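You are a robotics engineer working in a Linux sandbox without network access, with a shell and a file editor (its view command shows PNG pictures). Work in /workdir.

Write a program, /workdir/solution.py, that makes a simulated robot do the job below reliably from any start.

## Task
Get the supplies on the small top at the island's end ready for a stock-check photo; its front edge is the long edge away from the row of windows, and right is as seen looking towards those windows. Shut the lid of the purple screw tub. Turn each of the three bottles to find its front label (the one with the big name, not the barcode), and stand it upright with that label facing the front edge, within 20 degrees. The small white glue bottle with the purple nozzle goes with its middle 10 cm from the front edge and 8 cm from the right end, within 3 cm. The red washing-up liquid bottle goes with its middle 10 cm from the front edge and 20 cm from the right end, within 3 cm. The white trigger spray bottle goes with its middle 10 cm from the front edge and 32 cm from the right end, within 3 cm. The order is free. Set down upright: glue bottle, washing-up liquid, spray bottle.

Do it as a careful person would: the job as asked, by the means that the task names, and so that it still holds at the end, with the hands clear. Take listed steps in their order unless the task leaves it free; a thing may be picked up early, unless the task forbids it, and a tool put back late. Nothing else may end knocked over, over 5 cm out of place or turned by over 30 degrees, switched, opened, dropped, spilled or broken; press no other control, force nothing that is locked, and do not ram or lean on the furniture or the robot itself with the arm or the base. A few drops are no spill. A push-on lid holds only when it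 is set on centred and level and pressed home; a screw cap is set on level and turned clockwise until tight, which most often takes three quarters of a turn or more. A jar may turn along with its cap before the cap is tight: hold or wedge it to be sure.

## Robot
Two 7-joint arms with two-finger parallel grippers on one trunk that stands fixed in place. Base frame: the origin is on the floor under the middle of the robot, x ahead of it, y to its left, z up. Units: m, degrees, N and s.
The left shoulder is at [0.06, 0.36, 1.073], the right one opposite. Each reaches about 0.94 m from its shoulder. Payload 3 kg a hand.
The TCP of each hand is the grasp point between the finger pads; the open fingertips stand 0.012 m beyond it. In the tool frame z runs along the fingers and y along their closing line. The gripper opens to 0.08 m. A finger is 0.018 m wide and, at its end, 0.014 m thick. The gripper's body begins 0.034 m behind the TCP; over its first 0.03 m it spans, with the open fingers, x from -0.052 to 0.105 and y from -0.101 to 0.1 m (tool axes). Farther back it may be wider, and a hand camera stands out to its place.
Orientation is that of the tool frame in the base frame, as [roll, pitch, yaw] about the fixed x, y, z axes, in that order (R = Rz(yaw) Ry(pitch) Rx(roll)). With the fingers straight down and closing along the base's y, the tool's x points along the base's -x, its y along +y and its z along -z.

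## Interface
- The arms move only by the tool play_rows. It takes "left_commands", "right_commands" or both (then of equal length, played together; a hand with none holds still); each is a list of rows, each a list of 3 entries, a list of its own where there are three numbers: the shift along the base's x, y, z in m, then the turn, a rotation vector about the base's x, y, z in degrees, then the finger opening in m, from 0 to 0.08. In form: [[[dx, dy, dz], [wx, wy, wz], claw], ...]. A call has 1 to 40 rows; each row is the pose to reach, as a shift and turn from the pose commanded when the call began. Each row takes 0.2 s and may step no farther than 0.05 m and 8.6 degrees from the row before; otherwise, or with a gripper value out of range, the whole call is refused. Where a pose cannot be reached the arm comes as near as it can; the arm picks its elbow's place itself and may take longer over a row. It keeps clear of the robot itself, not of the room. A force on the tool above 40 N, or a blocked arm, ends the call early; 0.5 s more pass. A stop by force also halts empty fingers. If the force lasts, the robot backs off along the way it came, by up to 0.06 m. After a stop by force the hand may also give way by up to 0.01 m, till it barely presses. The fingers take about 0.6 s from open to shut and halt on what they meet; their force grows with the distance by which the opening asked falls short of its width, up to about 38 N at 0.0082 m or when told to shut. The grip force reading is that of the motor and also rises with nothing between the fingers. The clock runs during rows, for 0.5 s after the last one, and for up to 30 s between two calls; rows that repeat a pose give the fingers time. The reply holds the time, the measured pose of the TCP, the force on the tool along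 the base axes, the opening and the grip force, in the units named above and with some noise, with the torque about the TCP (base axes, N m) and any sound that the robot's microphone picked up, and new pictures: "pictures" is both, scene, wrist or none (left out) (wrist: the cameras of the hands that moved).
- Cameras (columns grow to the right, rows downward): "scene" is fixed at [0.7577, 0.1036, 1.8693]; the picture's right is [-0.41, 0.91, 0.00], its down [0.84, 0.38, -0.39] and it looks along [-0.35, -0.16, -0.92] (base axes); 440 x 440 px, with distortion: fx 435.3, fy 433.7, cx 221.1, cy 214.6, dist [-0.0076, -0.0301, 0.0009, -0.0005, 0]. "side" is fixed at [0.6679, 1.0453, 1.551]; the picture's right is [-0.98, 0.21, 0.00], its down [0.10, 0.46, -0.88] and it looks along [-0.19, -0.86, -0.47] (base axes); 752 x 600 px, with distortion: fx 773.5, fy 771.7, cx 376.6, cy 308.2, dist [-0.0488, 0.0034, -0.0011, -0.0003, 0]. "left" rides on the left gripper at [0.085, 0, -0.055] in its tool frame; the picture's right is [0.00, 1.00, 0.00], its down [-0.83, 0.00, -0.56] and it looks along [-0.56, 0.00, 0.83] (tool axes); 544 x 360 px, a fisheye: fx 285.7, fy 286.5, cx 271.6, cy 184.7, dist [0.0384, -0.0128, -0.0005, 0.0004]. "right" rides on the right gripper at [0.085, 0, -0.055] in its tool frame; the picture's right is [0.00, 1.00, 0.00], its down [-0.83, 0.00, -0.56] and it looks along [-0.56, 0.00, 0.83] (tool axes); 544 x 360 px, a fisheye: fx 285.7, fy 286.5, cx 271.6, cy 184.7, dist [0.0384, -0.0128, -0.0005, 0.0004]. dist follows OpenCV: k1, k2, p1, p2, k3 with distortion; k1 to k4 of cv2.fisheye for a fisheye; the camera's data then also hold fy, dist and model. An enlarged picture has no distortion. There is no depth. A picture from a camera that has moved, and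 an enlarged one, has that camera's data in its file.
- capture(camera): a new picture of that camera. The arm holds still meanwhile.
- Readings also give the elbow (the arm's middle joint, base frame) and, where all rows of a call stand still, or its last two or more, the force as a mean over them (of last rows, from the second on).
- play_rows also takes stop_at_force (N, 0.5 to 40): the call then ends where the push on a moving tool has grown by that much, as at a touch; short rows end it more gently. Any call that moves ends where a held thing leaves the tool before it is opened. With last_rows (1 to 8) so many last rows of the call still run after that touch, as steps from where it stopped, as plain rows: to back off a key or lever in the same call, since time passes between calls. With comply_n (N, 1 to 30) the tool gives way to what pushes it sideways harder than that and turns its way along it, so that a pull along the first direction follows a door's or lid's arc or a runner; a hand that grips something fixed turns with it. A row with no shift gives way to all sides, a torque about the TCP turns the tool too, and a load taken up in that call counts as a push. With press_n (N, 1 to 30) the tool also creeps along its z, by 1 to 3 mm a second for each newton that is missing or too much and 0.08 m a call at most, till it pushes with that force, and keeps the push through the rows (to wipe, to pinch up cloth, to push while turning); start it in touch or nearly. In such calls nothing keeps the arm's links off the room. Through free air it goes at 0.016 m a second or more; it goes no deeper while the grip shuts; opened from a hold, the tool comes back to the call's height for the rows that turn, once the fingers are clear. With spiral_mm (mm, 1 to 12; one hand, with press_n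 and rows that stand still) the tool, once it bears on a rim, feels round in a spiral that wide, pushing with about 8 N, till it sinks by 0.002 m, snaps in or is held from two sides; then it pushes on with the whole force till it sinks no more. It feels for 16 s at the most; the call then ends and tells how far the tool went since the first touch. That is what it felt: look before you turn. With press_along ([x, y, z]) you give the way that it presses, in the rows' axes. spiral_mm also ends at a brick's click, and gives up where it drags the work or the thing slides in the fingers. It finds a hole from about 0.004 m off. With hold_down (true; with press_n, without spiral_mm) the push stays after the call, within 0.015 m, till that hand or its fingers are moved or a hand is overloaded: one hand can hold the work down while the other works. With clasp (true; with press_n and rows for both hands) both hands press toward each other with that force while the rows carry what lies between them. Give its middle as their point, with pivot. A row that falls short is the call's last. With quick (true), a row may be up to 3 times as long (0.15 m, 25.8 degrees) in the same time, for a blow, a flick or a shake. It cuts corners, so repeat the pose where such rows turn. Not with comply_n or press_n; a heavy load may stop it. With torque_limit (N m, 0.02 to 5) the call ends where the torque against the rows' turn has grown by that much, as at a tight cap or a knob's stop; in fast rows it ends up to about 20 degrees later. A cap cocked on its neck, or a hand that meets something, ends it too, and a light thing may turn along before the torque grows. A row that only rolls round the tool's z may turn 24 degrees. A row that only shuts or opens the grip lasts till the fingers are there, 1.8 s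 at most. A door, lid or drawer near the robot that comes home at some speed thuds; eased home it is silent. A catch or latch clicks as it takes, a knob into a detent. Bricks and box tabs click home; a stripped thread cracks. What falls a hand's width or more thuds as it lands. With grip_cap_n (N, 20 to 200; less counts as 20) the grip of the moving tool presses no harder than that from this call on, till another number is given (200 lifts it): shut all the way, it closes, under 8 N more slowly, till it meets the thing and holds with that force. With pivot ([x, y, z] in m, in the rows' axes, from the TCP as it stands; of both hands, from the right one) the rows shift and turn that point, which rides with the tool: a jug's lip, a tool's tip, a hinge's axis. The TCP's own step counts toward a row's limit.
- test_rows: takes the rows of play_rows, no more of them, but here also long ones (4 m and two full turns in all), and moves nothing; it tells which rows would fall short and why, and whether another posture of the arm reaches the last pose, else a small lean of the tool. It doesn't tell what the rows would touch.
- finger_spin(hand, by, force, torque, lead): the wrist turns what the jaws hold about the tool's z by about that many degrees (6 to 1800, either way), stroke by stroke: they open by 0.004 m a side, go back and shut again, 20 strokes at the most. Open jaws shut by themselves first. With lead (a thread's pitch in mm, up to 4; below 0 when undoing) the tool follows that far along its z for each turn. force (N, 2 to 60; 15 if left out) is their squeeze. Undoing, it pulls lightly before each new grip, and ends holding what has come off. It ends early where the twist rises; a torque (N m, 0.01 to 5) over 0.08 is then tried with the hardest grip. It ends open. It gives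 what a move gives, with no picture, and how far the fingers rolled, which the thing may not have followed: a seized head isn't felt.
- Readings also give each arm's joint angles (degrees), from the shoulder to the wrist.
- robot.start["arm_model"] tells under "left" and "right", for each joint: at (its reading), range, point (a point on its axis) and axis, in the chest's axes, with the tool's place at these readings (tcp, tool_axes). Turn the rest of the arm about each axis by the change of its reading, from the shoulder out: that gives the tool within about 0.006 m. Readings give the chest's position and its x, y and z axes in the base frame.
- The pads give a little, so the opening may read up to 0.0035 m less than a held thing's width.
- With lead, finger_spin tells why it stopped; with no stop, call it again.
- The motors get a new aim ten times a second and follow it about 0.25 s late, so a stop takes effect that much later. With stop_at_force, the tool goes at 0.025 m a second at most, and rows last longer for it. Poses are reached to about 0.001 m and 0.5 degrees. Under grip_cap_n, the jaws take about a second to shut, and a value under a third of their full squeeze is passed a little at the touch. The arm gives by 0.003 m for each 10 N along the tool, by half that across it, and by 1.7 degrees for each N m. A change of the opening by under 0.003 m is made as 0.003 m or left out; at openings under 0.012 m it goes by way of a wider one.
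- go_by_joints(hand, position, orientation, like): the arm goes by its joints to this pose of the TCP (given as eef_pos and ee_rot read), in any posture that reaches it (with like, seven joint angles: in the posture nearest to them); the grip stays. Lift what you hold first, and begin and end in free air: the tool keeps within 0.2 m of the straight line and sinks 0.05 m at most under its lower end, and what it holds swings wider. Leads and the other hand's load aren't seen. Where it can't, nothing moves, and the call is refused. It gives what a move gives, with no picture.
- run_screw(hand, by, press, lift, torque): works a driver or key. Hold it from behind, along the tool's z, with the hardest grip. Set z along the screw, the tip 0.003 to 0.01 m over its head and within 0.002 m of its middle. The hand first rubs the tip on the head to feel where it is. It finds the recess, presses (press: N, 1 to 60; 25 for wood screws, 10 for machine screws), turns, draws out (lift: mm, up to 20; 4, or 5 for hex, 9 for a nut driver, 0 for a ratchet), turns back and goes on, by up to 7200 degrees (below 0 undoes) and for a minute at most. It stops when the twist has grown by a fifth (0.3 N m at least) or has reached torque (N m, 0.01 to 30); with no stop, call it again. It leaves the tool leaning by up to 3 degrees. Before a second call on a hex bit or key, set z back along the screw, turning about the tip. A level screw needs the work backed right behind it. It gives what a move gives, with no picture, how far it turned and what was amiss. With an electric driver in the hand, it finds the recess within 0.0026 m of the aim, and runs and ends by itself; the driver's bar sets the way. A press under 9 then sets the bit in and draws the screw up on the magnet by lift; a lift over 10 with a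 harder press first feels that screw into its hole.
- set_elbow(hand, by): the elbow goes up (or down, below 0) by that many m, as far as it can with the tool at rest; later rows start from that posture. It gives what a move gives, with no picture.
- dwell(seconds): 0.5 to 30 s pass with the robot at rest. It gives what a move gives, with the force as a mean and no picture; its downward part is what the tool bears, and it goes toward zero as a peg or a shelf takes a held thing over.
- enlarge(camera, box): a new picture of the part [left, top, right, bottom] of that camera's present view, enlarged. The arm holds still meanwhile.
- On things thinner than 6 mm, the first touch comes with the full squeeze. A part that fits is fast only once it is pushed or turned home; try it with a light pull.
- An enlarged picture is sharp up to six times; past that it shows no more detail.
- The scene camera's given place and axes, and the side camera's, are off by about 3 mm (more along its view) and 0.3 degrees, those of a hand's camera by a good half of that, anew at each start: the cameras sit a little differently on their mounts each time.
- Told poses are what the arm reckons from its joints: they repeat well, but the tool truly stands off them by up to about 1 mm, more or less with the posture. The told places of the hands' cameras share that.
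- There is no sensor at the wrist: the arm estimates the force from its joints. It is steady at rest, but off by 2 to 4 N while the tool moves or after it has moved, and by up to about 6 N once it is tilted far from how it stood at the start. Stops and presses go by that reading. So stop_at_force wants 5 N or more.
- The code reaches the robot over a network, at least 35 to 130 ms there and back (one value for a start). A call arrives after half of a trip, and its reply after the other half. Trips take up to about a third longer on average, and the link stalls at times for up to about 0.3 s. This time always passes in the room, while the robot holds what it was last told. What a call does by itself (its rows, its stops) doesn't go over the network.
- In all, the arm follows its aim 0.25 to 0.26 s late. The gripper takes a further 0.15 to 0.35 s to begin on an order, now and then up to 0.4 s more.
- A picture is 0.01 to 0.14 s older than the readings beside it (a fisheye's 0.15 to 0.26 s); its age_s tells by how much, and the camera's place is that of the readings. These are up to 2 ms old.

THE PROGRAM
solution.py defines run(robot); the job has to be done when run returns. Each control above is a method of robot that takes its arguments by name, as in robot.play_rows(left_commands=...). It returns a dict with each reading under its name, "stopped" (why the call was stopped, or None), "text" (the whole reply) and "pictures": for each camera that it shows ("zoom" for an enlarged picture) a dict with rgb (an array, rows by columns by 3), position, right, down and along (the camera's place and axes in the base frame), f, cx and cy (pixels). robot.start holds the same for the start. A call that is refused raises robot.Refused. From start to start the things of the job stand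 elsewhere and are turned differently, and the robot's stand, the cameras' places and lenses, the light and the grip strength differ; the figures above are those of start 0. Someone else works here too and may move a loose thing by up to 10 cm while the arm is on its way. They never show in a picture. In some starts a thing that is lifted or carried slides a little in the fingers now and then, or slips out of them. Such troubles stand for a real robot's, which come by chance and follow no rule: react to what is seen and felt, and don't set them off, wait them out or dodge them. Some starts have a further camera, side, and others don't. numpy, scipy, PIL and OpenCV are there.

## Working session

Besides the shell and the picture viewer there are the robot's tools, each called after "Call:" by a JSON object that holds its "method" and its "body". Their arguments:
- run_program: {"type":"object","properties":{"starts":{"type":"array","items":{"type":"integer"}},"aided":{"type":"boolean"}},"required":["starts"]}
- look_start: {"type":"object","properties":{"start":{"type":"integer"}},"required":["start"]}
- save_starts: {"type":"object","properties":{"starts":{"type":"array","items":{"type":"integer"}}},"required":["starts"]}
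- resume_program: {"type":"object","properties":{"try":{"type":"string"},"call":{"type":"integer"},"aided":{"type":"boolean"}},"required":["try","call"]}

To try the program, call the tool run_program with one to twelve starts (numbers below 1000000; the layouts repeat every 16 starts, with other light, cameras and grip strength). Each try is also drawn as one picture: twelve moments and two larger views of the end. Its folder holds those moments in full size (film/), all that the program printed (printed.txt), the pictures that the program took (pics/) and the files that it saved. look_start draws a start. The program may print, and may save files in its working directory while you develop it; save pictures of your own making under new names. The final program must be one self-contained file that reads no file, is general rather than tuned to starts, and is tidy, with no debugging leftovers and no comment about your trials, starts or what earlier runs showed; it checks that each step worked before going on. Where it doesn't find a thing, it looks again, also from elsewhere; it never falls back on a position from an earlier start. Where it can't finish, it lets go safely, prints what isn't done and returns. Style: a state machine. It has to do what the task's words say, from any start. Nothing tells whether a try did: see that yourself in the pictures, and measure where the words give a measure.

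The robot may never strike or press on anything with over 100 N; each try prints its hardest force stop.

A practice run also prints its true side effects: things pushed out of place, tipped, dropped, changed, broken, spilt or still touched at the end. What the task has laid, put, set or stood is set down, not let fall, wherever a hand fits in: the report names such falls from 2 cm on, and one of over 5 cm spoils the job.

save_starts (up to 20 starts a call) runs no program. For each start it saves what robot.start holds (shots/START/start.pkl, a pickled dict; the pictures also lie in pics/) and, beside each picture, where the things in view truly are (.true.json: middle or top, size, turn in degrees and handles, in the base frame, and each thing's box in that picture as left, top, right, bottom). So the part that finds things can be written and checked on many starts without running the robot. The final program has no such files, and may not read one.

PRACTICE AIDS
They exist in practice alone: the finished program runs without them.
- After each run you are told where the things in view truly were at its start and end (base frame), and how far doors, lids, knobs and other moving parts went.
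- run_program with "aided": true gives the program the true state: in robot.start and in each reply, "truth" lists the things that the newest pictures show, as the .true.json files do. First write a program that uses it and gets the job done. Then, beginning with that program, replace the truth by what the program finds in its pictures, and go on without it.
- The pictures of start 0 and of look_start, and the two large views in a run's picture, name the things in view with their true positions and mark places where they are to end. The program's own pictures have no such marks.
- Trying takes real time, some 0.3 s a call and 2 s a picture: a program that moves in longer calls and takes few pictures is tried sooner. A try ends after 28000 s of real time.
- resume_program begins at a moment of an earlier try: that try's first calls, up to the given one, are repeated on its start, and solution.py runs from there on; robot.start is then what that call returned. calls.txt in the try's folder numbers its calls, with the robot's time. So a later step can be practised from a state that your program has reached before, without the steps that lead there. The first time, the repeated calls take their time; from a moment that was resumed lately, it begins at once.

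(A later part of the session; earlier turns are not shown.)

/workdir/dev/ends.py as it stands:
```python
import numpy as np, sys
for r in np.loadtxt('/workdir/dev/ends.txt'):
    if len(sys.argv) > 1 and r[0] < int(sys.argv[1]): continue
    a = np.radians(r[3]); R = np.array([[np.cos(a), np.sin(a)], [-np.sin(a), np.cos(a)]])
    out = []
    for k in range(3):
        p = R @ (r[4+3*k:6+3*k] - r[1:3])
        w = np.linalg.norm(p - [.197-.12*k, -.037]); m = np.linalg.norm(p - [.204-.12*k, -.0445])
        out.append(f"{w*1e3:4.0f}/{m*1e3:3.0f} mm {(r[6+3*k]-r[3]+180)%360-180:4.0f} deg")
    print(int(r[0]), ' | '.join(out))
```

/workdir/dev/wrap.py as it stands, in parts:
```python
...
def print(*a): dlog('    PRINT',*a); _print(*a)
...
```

Call:
{"method": "run_program", "body": {"starts": [208,209,210,211,212,213,214,215,216,217,218,219], "aided": false}}

```text
start 208: the program ran to its end; ended at 261 s after 227 calls; force stops 0; side effects: none; picture: runs/020_start208/film.png
truly, at the start (base frame, m): screw tub lid middle [0.687, 0.206, 0.987], turned to 105.0 degrees (shut 0.0, open 115.0); glue bottle middle [0.457, -0.222, 0.957], turned -11.0 degrees; island return top top [0.519, -0.033, 0.87], turned -135.0 degrees; washing-up liquid middle [0.545, -0.111, 0.982], turned -39.0 degrees; spray bottle middle [0.657, -0.025, 1.005], turned -15.0 degrees; spray bottle trigger middle [0.621, -0.015, 1.095], turned to -0.0 degrees (shut 0.0, open 20.0); screw tub middle [0.646, 0.165, 0.905], turned -135.0 degrees
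truly, at the end (base frame, m): screw tub lid middle [0.646, 0.165, 0.942], turned to 0.0 degrees (shut 0.0, open 115.0); glue bottle middle [0.35, -0.153, 0.957], turned -131.0 degrees; island return top top [0.519, -0.033, 0.87], turned -135.0 degrees; washing-up liquid middle [0.434, -0.07, 0.983], turned -130.0 degrees; spray bottle middle [0.519, 0.018, 1.005], turned -134.0 degrees
truly, parts that move: screw tub lid turns from 0 (shut) to 115 (open) degrees: 105 at the start, -0 to 105 on the way, 0 at the end; spray bottle trigger turns from 0 (shut) to 20 (open) degrees: -0 at the start, -0 to -0 on the way, -0 at the end
The lid is shut and all three bottles are in place.

start 209: the program ran to its end; ended at 241 s after 235 calls; force stops 0; side effects: none; picture: runs/020_start209/film.png
truly, at the start (base frame, m): screw tub lid middle [0.716, 0.164, 0.987], turned to 105.0 degrees (shut 0.0, open 115.0); glue bottle middle [0.498, -0.211, 0.957], turned -54.0 degrees; island return top top [0.554, -0.068, 0.87], turned -135.0 degrees; washing-up liquid middle [0.582, -0.139, 0.982], turned 65.0 degrees; spray bottle middle [0.669, -0.065, 1.005], turned -15.0 degrees; spray bottle trigger middle [0.633, -0.056, 1.095], turned to -0.0 degrees (shut 0.0, open 20.0); screw tub middle [0.674, 0.122, 0.905], turned -135.0 degrees
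truly, at the end (base frame, m): screw tub lid middle [0.673, 0.122, 0.942], turned to -0.0 degrees (shut 0.0, open 115.0); glue bottle middle [0.386, -0.178, 0.957], turned -132.0 degrees; island return top top [0.554, -0.068, 0.87], turned -135.0 degrees; washing-up liquid middle [0.474, -0.091, 0.983], turned -138.0 degrees; spray bottle middle [0.561, -0.003, 1.005], turned -135.0 degrees
truly, parts that move: screw tub lid turns from 0 (shut) to 115 (open) degrees: 105 at the start, -0 to 105 on the way, -0 at the end; spray bottle trigger turns from 0 (shut) to 20 (open) degrees: -0 at the start, -0 to -0 on the way, -0 at the end
The lid is shut and all three bottles are in place.

start 210: the program ran to its end; ended at 240 s after 260 calls; force stops 1, the hardest at 40 N; side effects: none; picture: runs/020_start210/film.png
truly, at the start (base frame, m): screw tub lid middle [0.413, 0.639, 0.987], turned to 105.0 degrees (shut 0.0, open 115.0); glue bottle middle [0.561, 0.185, 0.957], turned 78.0 degrees; island return top top [0.49, 0.394, 0.87], turned -90.0 degrees; washing-up liquid middle [0.559, 0.328, 0.982], turned -9.0 degrees; spray bottle middle [0.564, 0.483, 1.005], turned 30.0 degrees; spray bottle trigger middle [0.532, 0.464, 1.095], turned to -0.0 degrees (shut 0.0, open 20.0); screw tub middle [0.413, 0.58, 0.905], turned -90.0 degrees
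truly, at the end (base frame, m): screw tub lid middle [0.414, 0.579, 0.942], turned to -0.0 degrees (shut 0.0, open 115.0); glue bottle middle [0.455, 0.192, 0.958], turned -90.0 degrees; island return top top [0.49, 0.394, 0.87], turned -90.0 degrees; washing-up liquid middle [0.457, 0.311, 0.983], turned -90.0 degrees; spray bottle middle [0.453, 0.431, 1.005], turned -90.0 degrees; spray bottle trigger middle [0.453, 0.467, 1.095], turned to -0.0 degrees (shut 0.0, open 20.0)
truly, parts that move: screw tub lid turns from 0 (shut) to 115 (open) degrees: 105 at the start, -0 to 105 on the way, -0 at the end; spray bottle trigger turns from 0 (shut) to 20 (open) degrees: -0 at the start, -0 to -0 on the way, -0 at the end
The washing-up liquid does not sit in the fingers as it did.
The lid is shut and all three bottles are in place.

start 211: the program ran to its end; ended at 215 s after 204 calls; force stops 0; side effects: none; picture: runs/020_start211/film.png
truly, at the start (base frame, m): screw tub lid middle [0.742, 0.161, 0.987], turned to 105.0 degrees (shut 0.0, open 115.0); glue bottle middle [0.484, -0.218, 0.957], turned -61.0 degrees; island return top top [0.59, -0.032, 0.87], turned -135.0 degrees; washing-up liquid middle [0.593, -0.129, 0.982], turned 174.0 degrees; spray bottle middle [0.705, -0.042, 1.005], turned -15.0 degrees; spray bottle trigger middle [0.67, -0.033, 1.095], turned to -0.0 degrees (shut 0.0, open 20.0); screw tub middle [0.701, 0.12, 0.905], turned -135.0 degrees
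truly, at the end (base frame, m): screw tub lid middle [0.7, 0.119, 0.942], turned to -0.0 degrees (shut 0.0, open 115.0); glue bottle middle [0.422, -0.147, 0.957], turned -135.0 degrees; island return top top [0.59, -0.032, 0.87], turned -135.0 degrees; washing-up liquid middle [0.505, -0.061, 0.983], turned -131.0 degrees; spray bottle middle [0.591, 0.022, 1.005], turned -135.0 degrees
truly, parts that move: screw tub lid turns from 0 (shut) to 115 (open) degrees: 105 at the start, -0 to 105 on the way, -0 at the end; spray bottle trigger turns from 0 (shut) to 20 (open) degrees: -0 at the start, -0 to -0 on the way, -0 at the end
The lid is shut and all three bottles are in place.

start 212: the program ran to its end; ended at 228 s after 219 calls; force stops 0; side effects: none; picture: runs/020_start212/film.png
truly, at the start (base frame, m): screw tub lid middle [0.719, 0.168, 0.987], turned to 105.0 degrees (shut 0.0, open 115.0); glue bottle middle [0.435, -0.292, 0.957], turned 50.0 degrees; island return top top [0.554, -0.068, 0.87], turned -135.0 degrees; washing-up liquid middle [0.578, -0.163, 0.982], turned -104.0 degrees; spray bottle middle [0.7, -0.023, 1.005], turned -15.0 degrees; spray bottle trigger middle [0.665, -0.014, 1.095], turned to -0.0 degrees (shut 0.0, open 20.0); screw tub middle [0.677, 0.126, 0.905], turned -135.0 degrees
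truly, at the end (base frame, m): screw tub lid middle [0.677, 0.125, 0.942], turned to -0.0 degrees (shut 0.0, open 115.0); glue bottle middle [0.392, -0.183, 0.958], turned -133.0 degrees; island return top top [0.554, -0.068, 0.87], turned -135.0 degrees; washing-up liquid middle [0.477, -0.093, 0.983], turned -139.0 degrees; spray bottle middle [0.561, -0.01, 1.005], turned -135.0 degrees
truly, parts that move: screw tub lid turns from 0 (shut) to 115 (open) degrees: 105 at the start, -0 to 105 on the way, -0 at the end; spray bottle trigger turns from 0 (shut) to 20 (open) degrees: -0 at the start, -0 to -0 on the way, -0 at the end
The lid is shut and all three bottles are in place.

start 213: the program ran to its end; ended at 264 s after 237 calls; force stops 0; side effects: none; picture: runs/020_start213/film.png
truly, at the start (base frame, m): screw tub lid middle [0.595, 0.167, 0.987], turned to 105.0 degrees (shut 0.0, open 115.0); glue bottle middle [0.377, -0.261, 0.957], turned 61.0 degrees; island return top top [0.484, -0.068, 0.87], turned -135.0 degrees; washing-up liquid middle [0.483, -0.158, 0.982], turned -125.0 degrees; spray bottle middle [0.596, -0.026, 1.005], turned -15.0 degrees; spray bottle trigger middle [0.56, -0.017, 1.095], turned to -0.0 degrees (shut 0.0, open 20.0); screw tub middle [0.554, 0.125, 0.905], turned -135.0 degrees
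truly, at the end (base frame, m): screw tub lid middle [0.554, 0.125, 0.942], turned to -0.0 degrees (shut 0.0, open 115.0); glue bottle middle [0.317, -0.186, 0.957], turned -139.0 degrees; island return top top [0.484, -0.068, 0.87], turned -135.0 degrees; washing-up liquid middle [0.402, -0.099, 0.983], turned -142.0 degrees; spray bottle middle [0.485, -0.012, 1.005], turned -135.0 degrees
truly, parts that move: screw tub lid turns from 0 (shut) to 115 (open) degrees: 105 at the start, -0 to 105 on the way, -0 at the end; spray bottle trigger turns from 0 (shut) to 20 (open) degrees: -0 at the start, -0 to -0 on the way, -0 at the end
The lid is shut and all three bottles are in place.

start 214: the program ran to its end; ended at 302 s after 311 calls; force stops 0; side effects: none; picture: runs/020_start214/film.png
truly, at the start (base frame, m): screw tub lid middle [0.765, 0.143, 0.987], turned to 105.0 degrees (shut 0.0, open 115.0); glue bottle middle [0.586, -0.23, 0.957], turned -48.0 degrees; island return top top [0.59, -0.103, 0.87], turned -135.0 degrees; washing-up liquid middle [0.67, -0.155, 0.982], turned -27.0 degrees; spray bottle middle [0.76, -0.063, 1.005], turned -15.0 degrees; spray bottle trigger middle [0.724, -0.054, 1.095], turned to -0.0 degrees (shut 0.0, open 20.0); screw tub middle [0.723, 0.101, 0.905], turned -135.0 degrees
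truly, at the end (base frame, m): screw tub lid middle [0.723, 0.101, 0.942], turned to -0.0 degrees (shut 0.0, open 115.0); glue bottle middle [0.42, -0.217, 0.957], turned -133.0 degrees; island return top top [0.59, -0.103, 0.87], turned -135.0 degrees; washing-up liquid middle [0.506, -0.134, 0.983], turned -130.0 degrees; spray bottle middle [0.59, -0.046, 1.005], turned -135.0 degrees
truly, parts that move: screw tub lid turns from 0 (shut) to 115 (open) degrees: 105 at the start, -0 to 105 on the way, -0 at the end; spray bottle trigger turns from 0 (shut) to 20 (open) degrees: -0 at the start, -0 to -0 on the way, -0 at the end
The spray bottle does not sit in the fingers as it did.
The spray bottle does not sit in the fingers as it did.
The lid is shut and all three bottles are in place.

start 215: the program ran to its end; ended at 326 s after 279 calls; force stops 0; side effects: none; picture: runs/020_start215/film.png
truly, at the start (base frame, m): screw tub lid middle [0.703, 0.201, 0.987], turned to 105.0 degrees (shut 0.0, open 115.0); glue bottle middle [0.443, -0.238, 0.957], turned 53.0 degrees; island return top top [0.59, -0.032, 0.87], turned -135.0 degrees; washing-up liquid middle [0.557, -0.142, 0.982], turned 60.0 degrees; spray bottle middle [0.704, -0.004, 1.005], turned -15.0 degrees; spray bottle trigger middle [0.669, 0.005, 1.095], turned to -0.0 degrees (shut 0.0, open 20.0); screw tub middle [0.661, 0.159, 0.905], turned -135.0 degrees
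truly, at the end (base frame, m): screw tub lid middle [0.661, 0.159, 0.942], turned to -0.0 degrees (shut 0.0, open 115.0); glue bottle middle [0.424, -0.153, 0.958], turned -139.0 degrees; island return top top [0.59, -0.032, 0.87], turned -135.0 degrees; washing-up liquid middle [0.504, -0.067, 0.982], turned -145.0 degrees; spray bottle middle [0.597, 0.026, 1.005], turned -134.0 degrees
truly, parts that move: screw tub lid turns from 0 (shut) to 115 (open) degrees: 105 at the start, -0 to 105 on the way, -0 at the end; spray bottle trigger turns from 0 (shut) to 20 (open) degrees: -0 at the start, -0 to -0 on the way, -0 at the end
The washing-up liquid does not sit in the fingers as it did.
The lid is shut and all three bottles are in place.

start 216: the program ran to its end; ended at 311 s after 293 calls; force stops 1, the hardest at 40 N; side effects: none; picture: runs/020_start216/film.png
truly, at the start (base frame, m): screw tub lid middle [0.664, 0.183, 0.987], turned to 105.0 degrees (shut 0.0, open 115.0); glue bottle middle [0.458, -0.198, 0.957], turned -144.0 degrees; island return top top [0.484, -0.068, 0.87], turned -135.0 degrees; washing-up liquid middle [0.56, -0.068, 0.982], turned 157.0 degrees; spray bottle middle [0.683, 0.025, 1.005], turned -15.0 degrees; spray bottle trigger middle [0.647, 0.035, 1.095], turned to -0.0 degrees (shut 0.0, open 20.0); screw tub middle [0.622, 0.141, 0.905], turned -135.0 degrees
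truly, at the end (base frame, m): screw tub lid middle [0.622, 0.141, 0.942], turned to -0.0 degrees (shut 0.0, open 115.0); glue bottle middle [0.317, -0.182, 0.957], turned -133.0 degrees; island return top top [0.484, -0.068, 0.87], turned -135.0 degrees; washing-up liquid middle [0.396, -0.097, 0.982], turned -132.0 degrees; spray bottle middle [0.487, -0.008, 1.005], turned -135.0 degrees
truly, parts that move: screw tub lid turns from 0 (shut) to 115 (open) degrees: 105 at the start, -0 to 105 on the way, -0 at the end; spray bottle trigger turns from 0 (shut) to 20 (open) degrees: -0 at the start, -0 to -0 on the way, -0 at the end
The glue bottle does not sit in the fingers as it did.
The lid is shut and all three bottles are in place.

start 217: the program ran to its end; ended at 273 s after 258 calls; force stops 0; side effects: none; picture: runs/020_start217/film.png
truly, at the start (base frame, m): screw tub lid middle [0.39, 0.598, 0.987], turned to 105.0 degrees (shut 0.0, open 115.0); glue bottle middle [0.509, 0.06, 0.957], turned 159.0 degrees; island return top top [0.44, 0.294, 0.87], turned -90.0 degrees; washing-up liquid middle [0.517, 0.263, 0.982], turned -94.0 degrees; spray bottle middle [0.508, 0.428, 1.005], turned 30.0 degrees; spray bottle trigger middle [0.476, 0.409, 1.095], turned to -0.0 degrees (shut 0.0, open 20.0); screw tub middle [0.39, 0.539, 0.905], turned -90.0 degrees
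truly, at the end (base frame, m): screw tub lid middle [0.39, 0.538, 0.942], turned to -0.0 degrees (shut 0.0, open 115.0); glue bottle middle [0.402, 0.094, 0.958], turned -82.0 degrees; island return top top [0.44, 0.294, 0.87], turned -90.0 degrees; washing-up liquid middle [0.402, 0.211, 0.982], turned -95.0 degrees; spray bottle middle [0.4, 0.335, 1.005], turned -90.0 degrees; spray bottle trigger middle [0.4, 0.372, 1.095], turned to -0.0 degrees (shut 0.0, open 20.0); screw tub middle [0.39, 0.538, 0.905], turned -90.0 degrees
truly, parts that move: screw tub lid turns from 0 (shut) to 115 (open) degrees: 105 at the start, -0 to 105 on the way, -0 at the end; spray bottle trigger turns from 0 (shut) to 20 (open) degrees: -0 at the start, -0 to -0 on the way, -0 at the end
The lid is shut and all three bottles are in place.

start 218: the program ran to its end; ended at 315 s after 305 calls; force stops 0; side effects: none; picture: runs/020_start218/film.png
truly, at the start (base frame, m): screw tub lid middle [0.731, 0.18, 0.987], turned to 105.0 degrees (shut 0.0, open 115.0); glue bottle middle [0.438, -0.281, 0.957], turned -157.0 degrees; island return top top [0.554, -0.068, 0.87], turned -135.0 degrees; washing-up liquid middle [0.576, -0.153, 0.982], turned 108.0 degrees; spray bottle middle [0.712, -0.028, 1.005], turned -15.0 degrees; spray bottle trigger middle [0.677, -0.019, 1.095], turned to -0.0 degrees (shut 0.0, open 20.0); screw tub middle [0.689, 0.138, 0.905], turned -135.0 degrees
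truly, at the end (base frame, m): screw tub lid middle [0.688, 0.137, 0.942], turned to -0.0 degrees (shut 0.0, open 115.0); glue bottle middle [0.39, -0.18, 0.957], turned -139.0 degrees; island return top top [0.554, -0.068, 0.87], turned -135.0 degrees; washing-up liquid middle [0.475, -0.096, 0.983], turned -138.0 degrees; spray bottle middle [0.562, -0.008, 1.005], turned -135.0 degrees
truly, parts that move: screw tub lid turns from 0 (shut) to 115 (open) degrees: 105 at the start, -0 to 105 on the way, -0 at the end; spray bottle trigger turns from 0 (shut) to 20 (open) degrees: -0 at the start, -0 to -0 on the way, -0 at the end
The washing-up liquid does not sit in the fingers as it did.
The lid is shut and all three bottles are in place.

start 219: the program ran to its end; ended at 227 s after 199 calls; force stops 0; side effects: none; picture: runs/020_start219/film.png
truly, at the start (base frame, m): screw tub lid middle [0.594, 0.168, 0.987], turned to 105.0 degrees (shut 0.0, open 115.0); glue bottle middle [0.344, -0.267, 0.957], turned -137.0 degrees; island return top top [0.484, -0.068, 0.87], turned -135.0 degrees; washing-up liquid middle [0.437, -0.153, 0.982], turned -63.0 degrees; spray bottle middle [0.603, -0.02, 1.005], turned -15.0 degrees; spray bottle trigger middle [0.567, -0.011, 1.095], turned to -0.0 degrees (shut 0.0, open 20.0); screw tub middle [0.552, 0.127, 0.905], turned -135.0 degrees
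truly, at the end (base frame, m): screw tub lid middle [0.552, 0.126, 0.942], turned to -0.0 degrees (shut 0.0, open 115.0); glue bottle middle [0.317, -0.178, 0.957], turned -136.0 degrees; island return top top [0.484, -0.068, 0.87], turned -135.0 degrees; washing-up liquid middle [0.4, -0.094, 0.983], turned -131.0 degrees; spray bottle middle [0.49, -0.007, 1.005], turned -135.0 degrees
truly, parts that move: screw tub lid turns from 0 (shut) to 115 (open) degrees: 105 at the start, -0 to 105 on the way, -0 at the end; spray bottle trigger turns from 0 (shut) to 20 (open) degrees: -0 at the start, -0 to -0 on the way, -0 at the end
The lid is shut and all three bottles are in place.
```

```bash
cd /workdir; cat >> dev/ends.txt <<'E'
208 .519 -.033 -135 .35 -.153 -131 .434 -.07 -130 .519 .018 -134
209 .554 -.068 -135 .386 -.178 -132 .474 -.091 -138 .561 -.003 -135
210 .49 .394 -90 .455 .192 -90 .457 .311 -90 .453 .431 -90
211 .59 -.032 -135 .422 -.147 -135 .505 -.061 -131 .591 .022 -135
212 .554 -.068 -135 .392 -.183 -133 .477 -.093 -139 .561 -.01 -135
213 .484 -.068 -135 .317 -.186 -139 .402 -.099 -142 .485 -.012 -135
214 .59 -.103 -135 .42 -.217 -133 .506 -.134 -130 .59 -.046 -135
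215 .59 -.032 -135 .424 -.153 -139 .504 -.067 -145 .597 .026 -134
216 .484 -.068 -135 .317 -.182 -133 .396 -.097 -132 .487 -.008 -135
217 .44 .294 -90 .402 .094 -82 .402 .211 -95 .4 .335 -90
218 .554 -.068 -135 .39 -.18 -139 .475 -.096 -138 .562 -.008 -135
219 .484 -.068 -135 .317 -.178 -136 .4 -.094 -131 .49 -.007 -135
E
python dev/ends.py 200
for s in 210 216; do echo $s; awk '$4=="play_rows"{d=$2-p; if(d>5.5) print $1,$2,d} {p=$2}' runs/020_start$s/calls.txt; done
```

```text
208    8/ 10 mm    4 deg |   10/ 11 mm    5 deg |    7/  8 mm    1 deg
209    4/  8 mm    3 deg |    5/ 12 mm   -3 deg |    9/ 15 mm    0 deg
210    5/ 10 mm    0 deg |    7/ 12 mm    0 deg |    6/  8 mm    0 deg
211    3/  8 mm    0 deg |    4/  6 mm    4 deg |    4/  8 mm    0 deg
212    4/ 14 mm    2 deg |    5/ 14 mm   -4 deg |    3/ 13 mm    0 deg
213    5/ 10 mm   -4 deg |    3/  9 mm   -7 deg |    3/  7 mm    0 deg
214    5/  6 mm    2 deg |    4/  8 mm    5 deg |    4/  6 mm    0 deg
215    8/ 13 mm   -4 deg |    9/  9 mm  -10 deg |    3/ 13 mm    1 deg
216    2/  9 mm    2 deg |    7/  3 mm    3 deg |    4/ 10 mm    0 deg
217    3/  8 mm    8 deg |    6/  7 mm   -5 deg |    4/  7 mm    0 deg
218    2/ 12 mm   -4 deg |    2/ 12 mm   -3 deg |    5/ 14 mm    0 deg
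219    3/  9 mm   -1 deg |    4/  7 mm    4 deg |    5/ 13 mm    0 deg
210
1 6.5 6.5
30 45.0 8.4
216
1 7.4 7.4
197 223.9 8.6
```

Call:
{"method": "run_program", "body": {"starts": [220,221,222,223,324,325,326,327,328,329,330,331], "aided": false}}

```text
start 220: the program ran to its end; ended at 253 s after 219 calls; force stops 0; side effects: none; picture: runs/021_start220/film.png
truly, at the start (base frame, m): screw tub lid middle [0.757, 0.205, 0.987], turned to 105.0 degrees (shut 0.0, open 115.0); glue bottle middle [0.461, -0.256, 0.957], turned -47.0 degrees; island return top top [0.59, -0.033, 0.87], turned -135.0 degrees; washing-up liquid middle [0.539, -0.173, 0.982], turned -5.0 degrees; spray bottle middle [0.715, -0.015, 1.005], turned -15.0 degrees; spray bottle trigger middle [0.679, -0.005, 1.095], turned to -0.0 degrees (shut 0.0, open 20.0); screw tub middle [0.715, 0.163, 0.905], turned -135.0 degrees
truly, at the end (base frame, m): screw tub lid middle [0.715, 0.163, 0.942], turned to -0.0 degrees (shut 0.0, open 115.0); glue bottle middle [0.422, -0.146, 0.958], turned -139.0 degrees; island return top top [0.59, -0.033, 0.87], turned -135.0 degrees; washing-up liquid middle [0.511, -0.063, 0.983], turned -138.0 degrees; spray bottle middle [0.598, 0.023, 1.005], turned -135.0 degrees
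truly, parts that move: screw tub lid turns from 0 (shut) to 115 (open) degrees: 105 at the start, -0 to 105 on the way, -0 at the end; spray bottle trigger turns from 0 (shut) to 20 (open) degrees: -0 at the start, -0 to -0 on the way, -0 at the end
The lid is shut and all three bottles are in place.

start 221: the program ran to its end; ended at 242 s after 229 calls; force stops 1, the hardest at 40 N; side effects: none; picture: runs/021_start221/film.png
truly, at the start (base frame, m): screw tub lid middle [0.744, 0.192, 0.987], turned to 105.0 degrees (shut 0.0, open 115.0); glue bottle middle [0.503, -0.248, 0.957], turned -29.0 degrees; island return top top [0.59, -0.033, 0.87], turned -135.0 degrees; washing-up liquid middle [0.652, -0.057, 0.982], turned -88.0 degrees; spray bottle middle [0.759, 0.001, 1.005], turned -15.0 degrees; spray bottle trigger middle [0.724, 0.011, 1.095], turned to -0.0 degrees (shut 0.0, open 20.0); screw tub middle [0.702, 0.151, 0.905], turned -135.0 degrees
truly, at the end (base frame, m): screw tub lid middle [0.702, 0.151, 0.942], turned to -0.0 degrees (shut 0.0, open 115.0); glue bottle middle [0.422, -0.149, 0.957], turned -136.0 degrees; island return top top [0.59, -0.033, 0.87], turned -135.0 degrees; washing-up liquid middle [0.506, -0.064, 0.982], turned -147.0 degrees; spray bottle middle [0.59, 0.025, 1.005], turned -135.0 degrees
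truly, parts that move: screw tub lid turns from 0 (shut) to 115 (open) degrees: 105 at the start, -0 to 105 on the way, -0 at the end; spray bottle trigger turns from 0 (shut) to 20 (open) degrees: -0 at the start, -0 to -0 on the way, -0 at the end
The lid is shut and all three bottles are in place.

start 222: the program ran to its end; ended at 268 s after 260 calls; force stops 0; side effects: none; picture: runs/021_start222/film.png
truly, at the start (base frame, m): screw tub lid middle [0.7, 0.149, 0.987], turned to 105.0 degrees (shut 0.0, open 115.0); glue bottle middle [0.458, -0.271, 0.957], turned -60.0 degrees; island return top top [0.519, -0.103, 0.87], turned -135.0 degrees; washing-up liquid middle [0.595, -0.169, 0.982], turned 85.0 degrees; spray bottle middle [0.676, -0.037, 1.005], turned -15.0 degrees; spray bottle trigger middle [0.641, -0.028, 1.095], turned to -0.0 degrees (shut 0.0, open 20.0); screw tub middle [0.658, 0.107, 0.905], turned -135.0 degrees
truly, at the end (base frame, m): screw tub lid middle [0.658, 0.107, 0.942], turned to -0.0 degrees (shut 0.0, open 115.0); glue bottle middle [0.353, -0.215, 0.957], turned -133.0 degrees; island return top top [0.519, -0.103, 0.87], turned -135.0 degrees; washing-up liquid middle [0.438, -0.135, 0.983], turned -138.0 degrees; spray bottle middle [0.524, -0.044, 1.005], turned -134.0 degrees
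truly, parts that move: screw tub lid turns from 0 (shut) to 115 (open) degrees: 105 at the start, -0 to 105 on the way, -0 at the end; spray bottle trigger turns from 0 (shut) to 20 (open) degrees: -0 at the start, -0 to -0 on the way, -0 at the end
The washing-up liquid does not sit in the fingers as it did.
The lid is shut and all three bottles are in place.

start 223: the program ran to its end; ended at 257 s after 260 calls; force stops 0; side effects: none; picture: runs/021_start223/film.png
truly, at the start (base frame, m): screw tub lid middle [0.768, 0.146, 0.987], turned to 105.0 degrees (shut 0.0, open 115.0); glue bottle middle [0.52, -0.239, 0.957], turned -48.0 degrees; island return top top [0.59, -0.103, 0.87], turned -135.0 degrees; washing-up liquid middle [0.677, -0.109, 0.982], turned 147.0 degrees; spray bottle middle [0.81, 0.016, 1.005], turned -15.0 degrees; spray bottle trigger middle [0.775, 0.025, 1.095], turned to -0.0 degrees (shut 0.0, open 20.0); screw tub middle [0.726, 0.104, 0.905], turned -135.0 degrees
truly, at the end (base frame, m): screw tub lid middle [0.727, 0.103, 0.942], turned to -0.0 degrees (shut 0.0, open 115.0); glue bottle middle [0.42, -0.219, 0.957], turned -131.0 degrees; island return top top [0.59, -0.103, 0.87], turned -135.0 degrees; washing-up liquid middle [0.505, -0.131, 0.983], turned -136.0 degrees; spray bottle middle [0.591, -0.046, 1.005], turned -135.0 degrees
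truly, parts that move: screw tub lid turns from 0 (shut) to 115 (open) degrees: 105 at the start, -0 to 105 on the way, -0 at the end; spray bottle trigger turns from 0 (shut) to 20 (open) degrees: -0 at the start, -0 to -0 on the way, -0 at the end
The lid is shut and all three bottles are in place.

start 324: the program ran to its end; ended at 252 s after 219 calls; force stops 0; side effects: none; picture: runs/021_start324/film.png
truly, at the start (base frame, m): screw tub lid middle [0.719, 0.168, 0.987], turned to 105.0 degrees (shut 0.0, open 115.0); glue bottle middle [0.435, -0.292, 0.957], turned 50.0 degrees; island return top top [0.554, -0.068, 0.87], turned -135.0 degrees; washing-up liquid middle [0.578, -0.163, 0.982], turned -104.0 degrees; spray bottle middle [0.7, -0.023, 1.005], turned -15.0 degrees; spray bottle trigger middle [0.665, -0.014, 1.095], turned to -0.0 degrees (shut 0.0, open 20.0); screw tub middle [0.677, 0.126, 0.905], turned -135.0 degrees
truly, at the end (base frame, m): screw tub lid middle [0.677, 0.126, 0.942], turned to -0.0 degrees (shut 0.0, open 115.0); glue bottle middle [0.389, -0.183, 0.958], turned -128.0 degrees; island return top top [0.554, -0.068, 0.87], turned -135.0 degrees; washing-up liquid middle [0.473, -0.095, 0.983], turned -138.0 degrees; spray bottle middle [0.559, -0.011, 1.005], turned -134.0 degrees
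truly, parts that move: screw tub lid turns from 0 (shut) to 115 (open) degrees: 105 at the start, -0 to 105 on the way, -0 at the end; spray bottle trigger turns from 0 (shut) to 20 (open) degrees: -0 at the start, -0 to -0 on the way, -0 at the end
The lid is shut and all three bottles are in place.

start 325: the program ran to its end; ended at 241 s after 230 calls; force stops 0; side effects: none; picture: runs/021_start325/film.png
truly, at the start (base frame, m): screw tub lid middle [0.595, 0.167, 0.987], turned to 105.0 degrees (shut 0.0, open 115.0); glue bottle middle [0.377, -0.261, 0.957], turned 61.0 degrees; island return top top [0.484, -0.068, 0.87], turned -135.0 degrees; washing-up liquid middle [0.483, -0.158, 0.982], turned -125.0 degrees; spray bottle middle [0.596, -0.026, 1.005], turned -15.0 degrees; spray bottle trigger middle [0.56, -0.017, 1.095], turned to -0.0 degrees (shut 0.0, open 20.0); screw tub middle [0.554, 0.125, 0.905], turned -135.0 degrees
truly, at the end (base frame, m): screw tub lid middle [0.553, 0.125, 0.942], turned to -0.0 degrees (shut 0.0, open 115.0); glue bottle middle [0.315, -0.183, 0.958], turned -137.0 degrees; island return top top [0.484, -0.068, 0.87], turned -135.0 degrees; washing-up liquid middle [0.398, -0.099, 0.982], turned -139.0 degrees; spray bottle middle [0.482, -0.01, 1.005], turned -135.0 degrees; spray bottle trigger middle [0.508, 0.017, 1.095], turned to -0.0 degrees (shut 0.0, open 20.0)
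truly, parts that move: screw tub lid turns from 0 (shut) to 115 (open) degrees: 105 at the start, -0 to 105 on the way, -0 at the end; spray bottle trigger turns from 0 (shut) to 20 (open) degrees: -0 at the start, -0 to -0 on the way, -0 at the end
The lid is shut and all three bottles are in place.

start 326: the program ran to its end; ended at 302 s after 288 calls; force stops 0; side effects: none; picture: runs/021_start326/film.png
truly, at the start (base frame, m): screw tub lid middle [0.765, 0.143, 0.987], turned to 105.0 degrees (shut 0.0, open 115.0); glue bottle middle [0.586, -0.23, 0.957], turned -48.0 degrees; island return top top [0.59, -0.103, 0.87], turned -135.0 degrees; washing-up liquid middle [0.67, -0.155, 0.982], turned -27.0 degrees; spray bottle middle [0.76, -0.063, 1.005], turned -15.0 degrees; spray bottle trigger middle [0.724, -0.053, 1.095], turned to -0.0 degrees (shut 0.0, open 20.0); screw tub middle [0.723, 0.101, 0.905], turned -135.0 degrees
truly, at the end (base frame, m): screw tub lid middle [0.723, 0.101, 0.942], turned to -0.0 degrees (shut 0.0, open 115.0); glue bottle middle [0.422, -0.218, 0.957], turned -133.0 degrees; island return top top [0.59, -0.103, 0.87], turned -135.0 degrees; washing-up liquid middle [0.506, -0.13, 0.982], turned -139.0 degrees; spray bottle middle [0.589, -0.046, 1.005], turned -134.0 degrees
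truly, parts that move: screw tub lid turns from 0 (shut) to 115 (open) degrees: 105 at the start, -0 to 105 on the way, -0 at the end; spray bottle trigger turns from 0 (shut) to 20 (open) degrees: -0 at the start, -0 to -0 on the way, -0 at the end
The lid is shut and all three bottles are in place.

start 327: the program ran to its end; ended at 270 s after 266 calls; force stops 0; side effects: none; picture: runs/021_start327/film.png
truly, at the start (base frame, m): screw tub lid middle [0.703, 0.201, 0.987], turned to 105.0 degrees (shut 0.0, open 115.0); glue bottle middle [0.443, -0.238, 0.957], turned 53.0 degrees; island return top top [0.59, -0.033, 0.87], turned -135.0 degrees; washing-up liquid middle [0.556, -0.142, 0.982], turned 60.0 degrees; spray bottle middle [0.704, -0.004, 1.005], turned -15.0 degrees; spray bottle trigger middle [0.669, 0.005, 1.095], turned to -0.0 degrees (shut 0.0, open 20.0); screw tub middle [0.661, 0.159, 0.905], turned -135.0 degrees
truly, at the end (base frame, m): screw tub lid middle [0.661, 0.158, 0.942], turned to -0.0 degrees (shut 0.0, open 115.0); glue bottle middle [0.425, -0.141, 0.957], turned -138.0 degrees; island return top top [0.59, -0.033, 0.87], turned -135.0 degrees; washing-up liquid middle [0.511, -0.061, 0.983], turned -138.0 degrees; spray bottle middle [0.598, 0.031, 1.005], turned -135.0 degrees
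truly, parts that move: screw tub lid turns from 0 (shut) to 115 (open) degrees: 105 at the start, -0 to 105 on the way, -0 at the end; spray bottle trigger turns from 0 (shut) to 20 (open) degrees: -0 at the start, -0 to -0 on the way, -0 at the end
The spray bottle does not sit in the fingers as it did.
The lid is shut and all three bottles are in place.

start 328: the program ran to its end; ended at 274 s after 259 calls; force stops 0; side effects: none; picture: runs/021_start328/film.png
truly, at the start (base frame, m): screw tub lid middle [0.664, 0.183, 0.987], turned to 105.0 degrees (shut 0.0, open 115.0); glue bottle middle [0.458, -0.198, 0.957], turned -144.0 degrees; island return top top [0.484, -0.068, 0.87], turned -135.0 degrees; washing-up liquid middle [0.56, -0.068, 0.982], turned 157.0 degrees; spray bottle middle [0.683, 0.026, 1.005], turned -15.0 degrees; spray bottle trigger middle [0.647, 0.035, 1.095], turned to -0.0 degrees (shut 0.0, open 20.0); screw tub middle [0.622, 0.142, 0.905], turned -135.0 degrees
truly, at the end (base frame, m): screw tub lid middle [0.623, 0.141, 0.942], turned to -0.0 degrees (shut 0.0, open 115.0); glue bottle middle [0.315, -0.184, 0.957], turned -132.0 degrees; island return top top [0.484, -0.068, 0.87], turned -135.0 degrees; washing-up liquid middle [0.399, -0.101, 0.982], turned -134.0 degrees; spray bottle middle [0.488, -0.009, 1.005], turned -135.0 degrees
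truly, parts that move: screw tub lid turns from 0 (shut) to 115 (open) degrees: 105 at the start, -0 to 105 on the way, -0 at the end; spray bottle trigger turns from 0 (shut) to 20 (open) degrees: -0 at the start, -0 to -0 on the way, -0 at the end
The lid is shut and all three bottles are in place.

start 329: the program ran to its end; ended at 239 s after 214 calls; force stops 1, the hardest at 40 N; side effects: none; picture: runs/021_start329/film.png
truly, at the start (base frame, m): screw tub lid middle [0.39, 0.598, 0.987], turned to 105.0 degrees (shut 0.0, open 115.0); glue bottle middle [0.509, 0.06, 0.957], turned 159.0 degrees; island return top top [0.44, 0.294, 0.87], turned -90.0 degrees; washing-up liquid middle [0.517, 0.263, 0.982], turned -94.0 degrees; spray bottle middle [0.508, 0.428, 1.005], turned 30.0 degrees; spray bottle trigger middle [0.476, 0.409, 1.095], turned to -0.0 degrees (shut 0.0, open 20.0); screw tub middle [0.39, 0.539, 0.905], turned -90.0 degrees
truly, at the end (base frame, m): screw tub lid middle [0.39, 0.538, 0.942], turned to -0.0 degrees (shut 0.0, open 115.0); glue bottle middle [0.402, 0.093, 0.957], turned -84.0 degrees; island return top top [0.44, 0.294, 0.87], turned -90.0 degrees; washing-up liquid middle [0.4, 0.213, 0.983], turned -92.0 degrees; spray bottle middle [0.402, 0.338, 1.005], turned -90.0 degrees; spray bottle trigger middle [0.402, 0.375, 1.095], turned to -0.0 degrees (shut 0.0, open 20.0); screw tub middle [0.39, 0.538, 0.905], turned -90.0 degrees
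truly, parts that move: screw tub lid turns from 0 (shut) to 115 (open) degrees: 105 at the start, -0 to 105 on the way, -0 at the end; spray bottle trigger turns from 0 (shut) to 20 (open) degrees: -0 at the start, -0 to -0 on the way, -0 at the end
The lid is shut and all three bottles are in place.

start 330: the program ran to its end; ended at 254 s after 225 calls; force stops 0; side effects: none; picture: runs/021_start330/film.png
truly, at the start (base frame, m): screw tub lid middle [0.731, 0.18, 0.987], turned to 105.0 degrees (shut 0.0, open 115.0); glue bottle middle [0.438, -0.281, 0.957], turned -157.0 degrees; island return top top [0.554, -0.068, 0.87], turned -135.0 degrees; washing-up liquid middle [0.576, -0.153, 0.982], turned 108.0 degrees; spray bottle middle [0.712, -0.028, 1.005], turned -15.0 degrees; spray bottle trigger middle [0.677, -0.019, 1.095], turned to -0.0 degrees (shut 0.0, open 20.0); screw tub middle [0.689, 0.138, 0.905], turned -135.0 degrees
truly, at the end (base frame, m): screw tub lid middle [0.689, 0.137, 0.942], turned to -0.0 degrees (shut 0.0, open 115.0); glue bottle middle [0.384, -0.185, 0.958], turned -130.0 degrees; island return top top [0.554, -0.068, 0.87], turned -135.0 degrees; washing-up liquid middle [0.471, -0.104, 0.983], turned -134.0 degrees; spray bottle middle [0.557, -0.014, 1.005], turned -135.0 degrees
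truly, parts that move: screw tub lid turns from 0 (shut) to 115 (open) degrees: 105 at the start, -0 to 105 on the way, -0 at the end; spray bottle trigger turns from 0 (shut) to 20 (open) degrees: -0 at the start, -0 to -0 on the way, -0 at the end
The lid is shut and all three bottles are in place.

start 331: the program ran to its end; ended at 279 s after 256 calls; force stops 0; side effects: none; picture: runs/021_start331/film.png
truly, at the start (base frame, m): screw tub lid middle [0.594, 0.168, 0.987], turned to 105.0 degrees (shut 0.0, open 115.0); glue bottle middle [0.344, -0.267, 0.957], turned -137.0 degrees; island return top top [0.484, -0.068, 0.87], turned -135.0 degrees; washing-up liquid middle [0.437, -0.153, 0.982], turned -63.0 degrees; spray bottle middle [0.603, -0.02, 1.005], turned -15.0 degrees; spray bottle trigger middle [0.567, -0.011, 1.095], turned to -0.0 degrees (shut 0.0, open 20.0); screw tub middle [0.552, 0.127, 0.905], turned -135.0 degrees
truly, at the end (base frame, m): screw tub lid middle [0.551, 0.126, 0.942], turned to -0.0 degrees (shut 0.0, open 115.0); glue bottle middle [0.316, -0.181, 0.958], turned -135.0 degrees; island return top top [0.484, -0.068, 0.87], turned -135.0 degrees; washing-up liquid middle [0.398, -0.1, 0.982], turned -136.0 degrees; spray bottle middle [0.484, -0.009, 1.005], turned -135.0 degrees
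truly, parts that move: screw tub lid turns from 0 (shut) to 115 (open) degrees: 105 at the start, -0 to 105 on the way, -0 at the end; spray bottle trigger turns from 0 (shut) to 20 (open) degrees: -0 at the start, -0 to -0 on the way, -0 at the end
The glue bottle does not sit in the fingers as it did.
The glue bottle does not sit in the fingers as it did.
The lid is shut and all three bottles are in place.
```

```bash
cd /workdir; cat >> dev/ends.txt <<'E'
220 .59 -.033 -135 .422 -.146 -139 .511 -.063 -138 .598 .023 -135
221 .59 -.033 -135 .422 -.149 -136 .506 -.064 -147 .59 .025 -135
222 .519 -.103 -135 .353 -.215 -133 .438 -.135 -138 .524 -.044 -134
223 .59 -.103 -135 .42 -.219 -131 .505 -.131 -136 .591 -.046 -135
324 .554 -.068 -135 .389 -.183 -128 .473 -.095 -138 .559 -.011 -134
325 .484 -.068 -135 .315 -.183 -137 .398 -.099 -139 .482 -.01 -135
326 .59 -.103 -135 .422 -.218 -133 .506 -.13 -139 .589 -.046 -134
327 .59 -.033 -135 .425 -.141 -138 .511 -.061 -138 .598 .031 -135
328 .484 -.068 -135 .315 -.184 -132 .399 -.101 -134 .488 -.009 -135
329 .44 .294 -90 .402 .093 -84 .4 .213 -92 .402 .338 -90
330 .554 -.068 -135 .384 -.185 -130 .471 -.104 -134 .557 -.014 -135
331 .484 -.068 -135 .316 -.181 -135 .398 -.1 -136 .484 -.009 -135
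E
python dev/ends.py 220
cmp solution.py dev/solution_v2.py && echo same
for r in 021_start221 021_start329; do echo $r; awk '$4=="play_rows"{d=$2-p; if(d>7.5) print $1,$2,d} {p=$2}' runs/$r/calls.txt; done
cat > solution.py <<'E'
def run(robot):
    print(robot.start.get("stopped"), "| heard:", robot.start.get("heard"))
E
```

```text
220    3/  8 mm   -4 deg |    2/ 12 mm   -3 deg |    4/ 14 mm    0 deg
221    4/  8 mm   -1 deg |    4/  8 mm  -12 deg |    4/  6 mm    0 deg
222    1/ 10 mm    2 deg |    4/ 11 mm   -3 deg |    3/ 11 mm    1 deg
223    5/  7 mm    4 deg |    4/  6 mm   -1 deg |    3/  7 mm    0 deg
324    2/ 11 mm    7 deg |    1/ 10 mm   -3 deg |    1/ 11 mm    1 deg
325    4/  7 mm   -2 deg |    6/  6 mm   -4 deg |    6/  4 mm    0 deg
326    3/  8 mm    2 deg |    4/  7 mm   -4 deg |    5/  5 mm    1 deg
327    5/ 12 mm   -3 deg |    2/ 12 mm   -3 deg |    8/ 16 mm    0 deg
328    5/  7 mm    3 deg |    6/  8 mm    1 deg |    2/ 10 mm    0 deg
329    4/  7 mm    6 deg |    5/  5 mm   -2 deg |    1/ 10 mm    0 deg
330    6/  7 mm    5 deg |    8/ 11 mm    1 deg |    3/  9 mm    0 deg
331    3/  8 mm    0 deg |    7/  6 mm   -1 deg |    5/  6 mm    0 deg
same
021_start221
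153 164.7 8.4
021_start329
30 51.5 8.5
```

Call:
{"method": "resume_program", "body": {"try": "020_start210", "call": 31, "aided": true}}

```text
start 210: the program ran to its end; ended at 48 s after 0 calls; force stops 1, the hardest at 40 N; side effects: screw tub lid is still touched; picture: runs/022_start210/film.png
truly, at the start (base frame, m): screw tub lid middle [0.413, 0.639, 0.987], turned to 105.0 degrees (shut 0.0, open 115.0); glue bottle middle [0.561, 0.185, 0.957], turned 78.0 degrees; island return top top [0.49, 0.394, 0.87], turned -90.0 degrees; washing-up liquid middle [0.559, 0.328, 0.982], turned -9.0 degrees; spray bottle middle [0.564, 0.483, 1.005], turned 30.0 degrees; spray bottle trigger middle [0.532, 0.464, 1.095], turned to -0.0 degrees (shut 0.0, open 20.0); screw tub middle [0.413, 0.58, 0.905], turned -90.0 degrees
truly, at the end (base frame, m): screw tub lid middle [0.414, 0.579, 0.942], turned to -0.0 degrees (shut 0.0, open 115.0); glue bottle middle [0.561, 0.185, 0.957], turned 78.0 degrees; island return top top [0.49, 0.394, 0.87], turned -90.0 degrees; washing-up liquid middle [0.559, 0.328, 0.982], turned -9.0 degrees; spray bottle middle [0.564, 0.483, 1.005], turned 30.0 degrees; screw tub middle [0.414, 0.579, 0.905], turned -90.0 degrees; spray bottle trigger middle [0.532, 0.464, 1.095], turned to -0.0 degrees (shut 0.0, open 20.0)
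truly, parts that move: screw tub lid turns from 0 (shut) to 115 (open) degrees: 105 at the start, -0 to 105 on the way, -0 at the end; spray bottle trigger turns from 0 (shut) to 20 (open) degrees: -0 at the start, -0 to -0 on the way, -0 at the end
stopped in row 12 (left hand): the force on the tool passed its limit at 40 N (the readings are from after the stop); the commanded pose is now the measured one | heard: click
```

Call:
{"method": "resume_program", "body": {"try": "020_start216", "call": 198, "aided": true}}

```text
start 216: the program ran to its end; ended at 228 s after 0 calls; force stops 1, the hardest at 40 N; side effects: screw tub lid is still touched; picture: runs/023_start216/film.png
truly, at the start (base frame, m): screw tub lid middle [0.664, 0.183, 0.987], turned to 105.0 degrees (shut 0.0, open 115.0); glue bottle middle [0.458, -0.198, 0.957], turned -144.0 degrees; island return top top [0.484, -0.068, 0.87], turned -135.0 degrees; washing-up liquid middle [0.56, -0.068, 0.982], turned 157.0 degrees; spray bottle middle [0.683, 0.025, 1.005], turned -15.0 degrees; spray bottle trigger middle [0.647, 0.035, 1.095], turned to -0.0 degrees (shut 0.0, open 20.0); screw tub middle [0.622, 0.141, 0.905], turned -135.0 degrees
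truly, at the end (base frame, m): screw tub lid middle [0.622, 0.141, 0.942], turned to -0.0 degrees (shut 0.0, open 115.0); glue bottle middle [0.317, -0.182, 0.957], turned -133.0 degrees; island return top top [0.484, -0.068, 0.87], turned -135.0 degrees; washing-up liquid middle [0.396, -0.097, 0.982], turned -132.0 degrees; spray bottle middle [0.683, 0.025, 1.005], turned -15.0 degrees; screw tub middle [0.622, 0.141, 0.905], turned -135.0 degrees; spray bottle trigger middle [0.647, 0.035, 1.095], turned to -0.0 degrees (shut 0.0, open 20.0)
truly, parts that move: screw tub lid turns from 0 (shut) to 115 (open) degrees: 105 at the start, -0 to 105 on the way, -0 at the end; spray bottle trigger turns from 0 (shut) to 20 (open) degrees: -0 at the start, -0 to -0 on the way, -0 at the end
stopped in row 19 (left hand): the force on the tool changed by as much as was asked; the commanded pose now lies on the row's line, as far along as the tool got | heard: click
```

Call:
{"method": "resume_program", "body": {"try": "020_start216", "call": 197, "aided": true}}

```text
start 216: the program ran to its end; ended at 224 s after 0 calls; force stops 1, the hardest at 40 N; side effects: screw tub lid is still touched; picture: runs/024_start216/film.png
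truly, at the start (base frame, m): screw tub lid middle [0.664, 0.183, 0.987], turned to 105.0 degrees (shut 0.0, open 115.0); glue bottle middle [0.458, -0.198, 0.957], turned -144.0 degrees; island return top top [0.484, -0.068, 0.87], turned -135.0 degrees; washing-up liquid middle [0.56, -0.068, 0.982], turned 157.0 degrees; spray bottle middle [0.683, 0.025, 1.005], turned -15.0 degrees; spray bottle trigger middle [0.647, 0.035, 1.095], turned to -0.0 degrees (shut 0.0, open 20.0); screw tub middle [0.622, 0.141, 0.905], turned -135.0 degrees
truly, at the end (base frame, m): screw tub lid middle [0.622, 0.141, 0.944], turned to 2.3 degrees (shut 0.0, open 115.0); glue bottle middle [0.317, -0.182, 0.957], turned -133.0 degrees; island return top top [0.484, -0.068, 0.87], turned -135.0 degrees; washing-up liquid middle [0.396, -0.097, 0.982], turned -132.0 degrees; spray bottle middle [0.683, 0.025, 1.005], turned -15.0 degrees; screw tub middle [0.622, 0.141, 0.905], turned -135.0 degrees; spray bottle trigger middle [0.647, 0.035, 1.095], turned to -0.0 degrees (shut 0.0, open 20.0)
truly, parts that move: screw tub lid turns from 0 (shut) to 115 (open) degrees: 105 at the start, 2.3 to 105 on the way, 2.3 at the end; spray bottle trigger turns from 0 (shut) to 20 (open) degrees: -0 at the start, -0 to -0 on the way, -0 at the end
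None | heard: None
```

Call:
{"method": "resume_program", "body": {"try": "021_start221", "call": 154, "aided": true}}

```text
start 221: the program ran to its end; ended at 168 s after 0 calls; force stops 1, the hardest at 40 N; side effects: screw tub lid is still touched; picture: runs/025_start221/film.png
truly, at the start (base frame, m): screw tub lid middle [0.744, 0.192, 0.987], turned to 105.0 degrees (shut 0.0, open 115.0); glue bottle middle [0.503, -0.248, 0.957], turned -29.0 degrees; island return top top [0.59, -0.033, 0.87], turned -135.0 degrees; washing-up liquid middle [0.652, -0.057, 0.982], turned -88.0 degrees; spray bottle middle [0.759, 0.001, 1.005], turned -15.0 degrees; spray bottle trigger middle [0.724, 0.011, 1.095], turned to -0.0 degrees (shut 0.0, open 20.0); screw tub middle [0.702, 0.151, 0.905], turned -135.0 degrees
truly, at the end (base frame, m): screw tub lid middle [0.702, 0.151, 0.942], turned to -0.0 degrees (shut 0.0, open 115.0); glue bottle middle [0.422, -0.149, 0.957], turned -136.0 degrees; island return top top [0.59, -0.033, 0.87], turned -135.0 degrees; washing-up liquid middle [0.506, -0.064, 0.982], turned -147.0 degrees; spray bottle middle [0.759, 0.001, 1.005], turned -15.0 degrees; screw tub middle [0.702, 0.151, 0.905], turned -135.0 degrees; spray bottle trigger middle [0.724, 0.011, 1.095], turned to -0.0 degrees (shut 0.0, open 20.0)
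truly, parts that move: screw tub lid turns from 0 (shut) to 115 (open) degrees: 105 at the start, -0 to 105 on the way, -0 at the end; spray bottle trigger turns from 0 (shut) to 20 (open) degrees: -0 at the start, -0 to -0 on the way, -0 at the end
stopped in row 13 (left hand): the force on the tool passed its limit at 40 N (the readings are from after the stop); the commanded pose is now the measured one | heard: click
```

Call:
{"method": "resume_program", "body": {"try": "021_start329", "call": 31, "aided": true}}

```text
start 329: the program ran to its end; ended at 54 s after 0 calls; force stops 1, the hardest at 40 N; side effects: screw tub lid is still touched; picture: runs/026_start329/film.png
truly, at the start (base frame, m): screw tub lid middle [0.39, 0.598, 0.987], turned to 105.0 degrees (shut 0.0, open 115.0); glue bottle middle [0.509, 0.06, 0.957], turned 159.0 degrees; island return top top [0.44, 0.294, 0.87], turned -90.0 degrees; washing-up liquid middle [0.517, 0.263, 0.982], turned -94.0 degrees; spray bottle middle [0.508, 0.428, 1.005], turned 30.0 degrees; spray bottle trigger middle [0.476, 0.409, 1.095], turned to -0.0 degrees (shut 0.0, open 20.0); screw tub middle [0.39, 0.539, 0.905], turned -90.0 degrees
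truly, at the end (base frame, m): screw tub lid middle [0.39, 0.538, 0.942], turned to -0.0 degrees (shut 0.0, open 115.0); glue bottle middle [0.509, 0.06, 0.957], turned 159.0 degrees; island return top top [0.44, 0.294, 0.87], turned -90.0 degrees; washing-up liquid middle [0.517, 0.263, 0.982], turned -94.0 degrees; spray bottle middle [0.508, 0.428, 1.005], turned 30.0 degrees; screw tub middle [0.39, 0.538, 0.905], turned -90.0 degrees; spray bottle trigger middle [0.476, 0.409, 1.095], turned to -0.0 degrees (shut 0.0, open 20.0)
truly, parts that move: screw tub lid turns from 0 (shut) to 115 (open) degrees: 105 at the start, -0 to 105 on the way, -0 at the end; spray bottle trigger turns from 0 (shut) to 20 (open) degrees: -0 at the start, -0 to -0 on the way, -0 at the end
stopped in row 12 (left hand): the force on the tool passed its limit at 40 N (the readings are from after the stop); the commanded pose is now the measured one | heard: click
```

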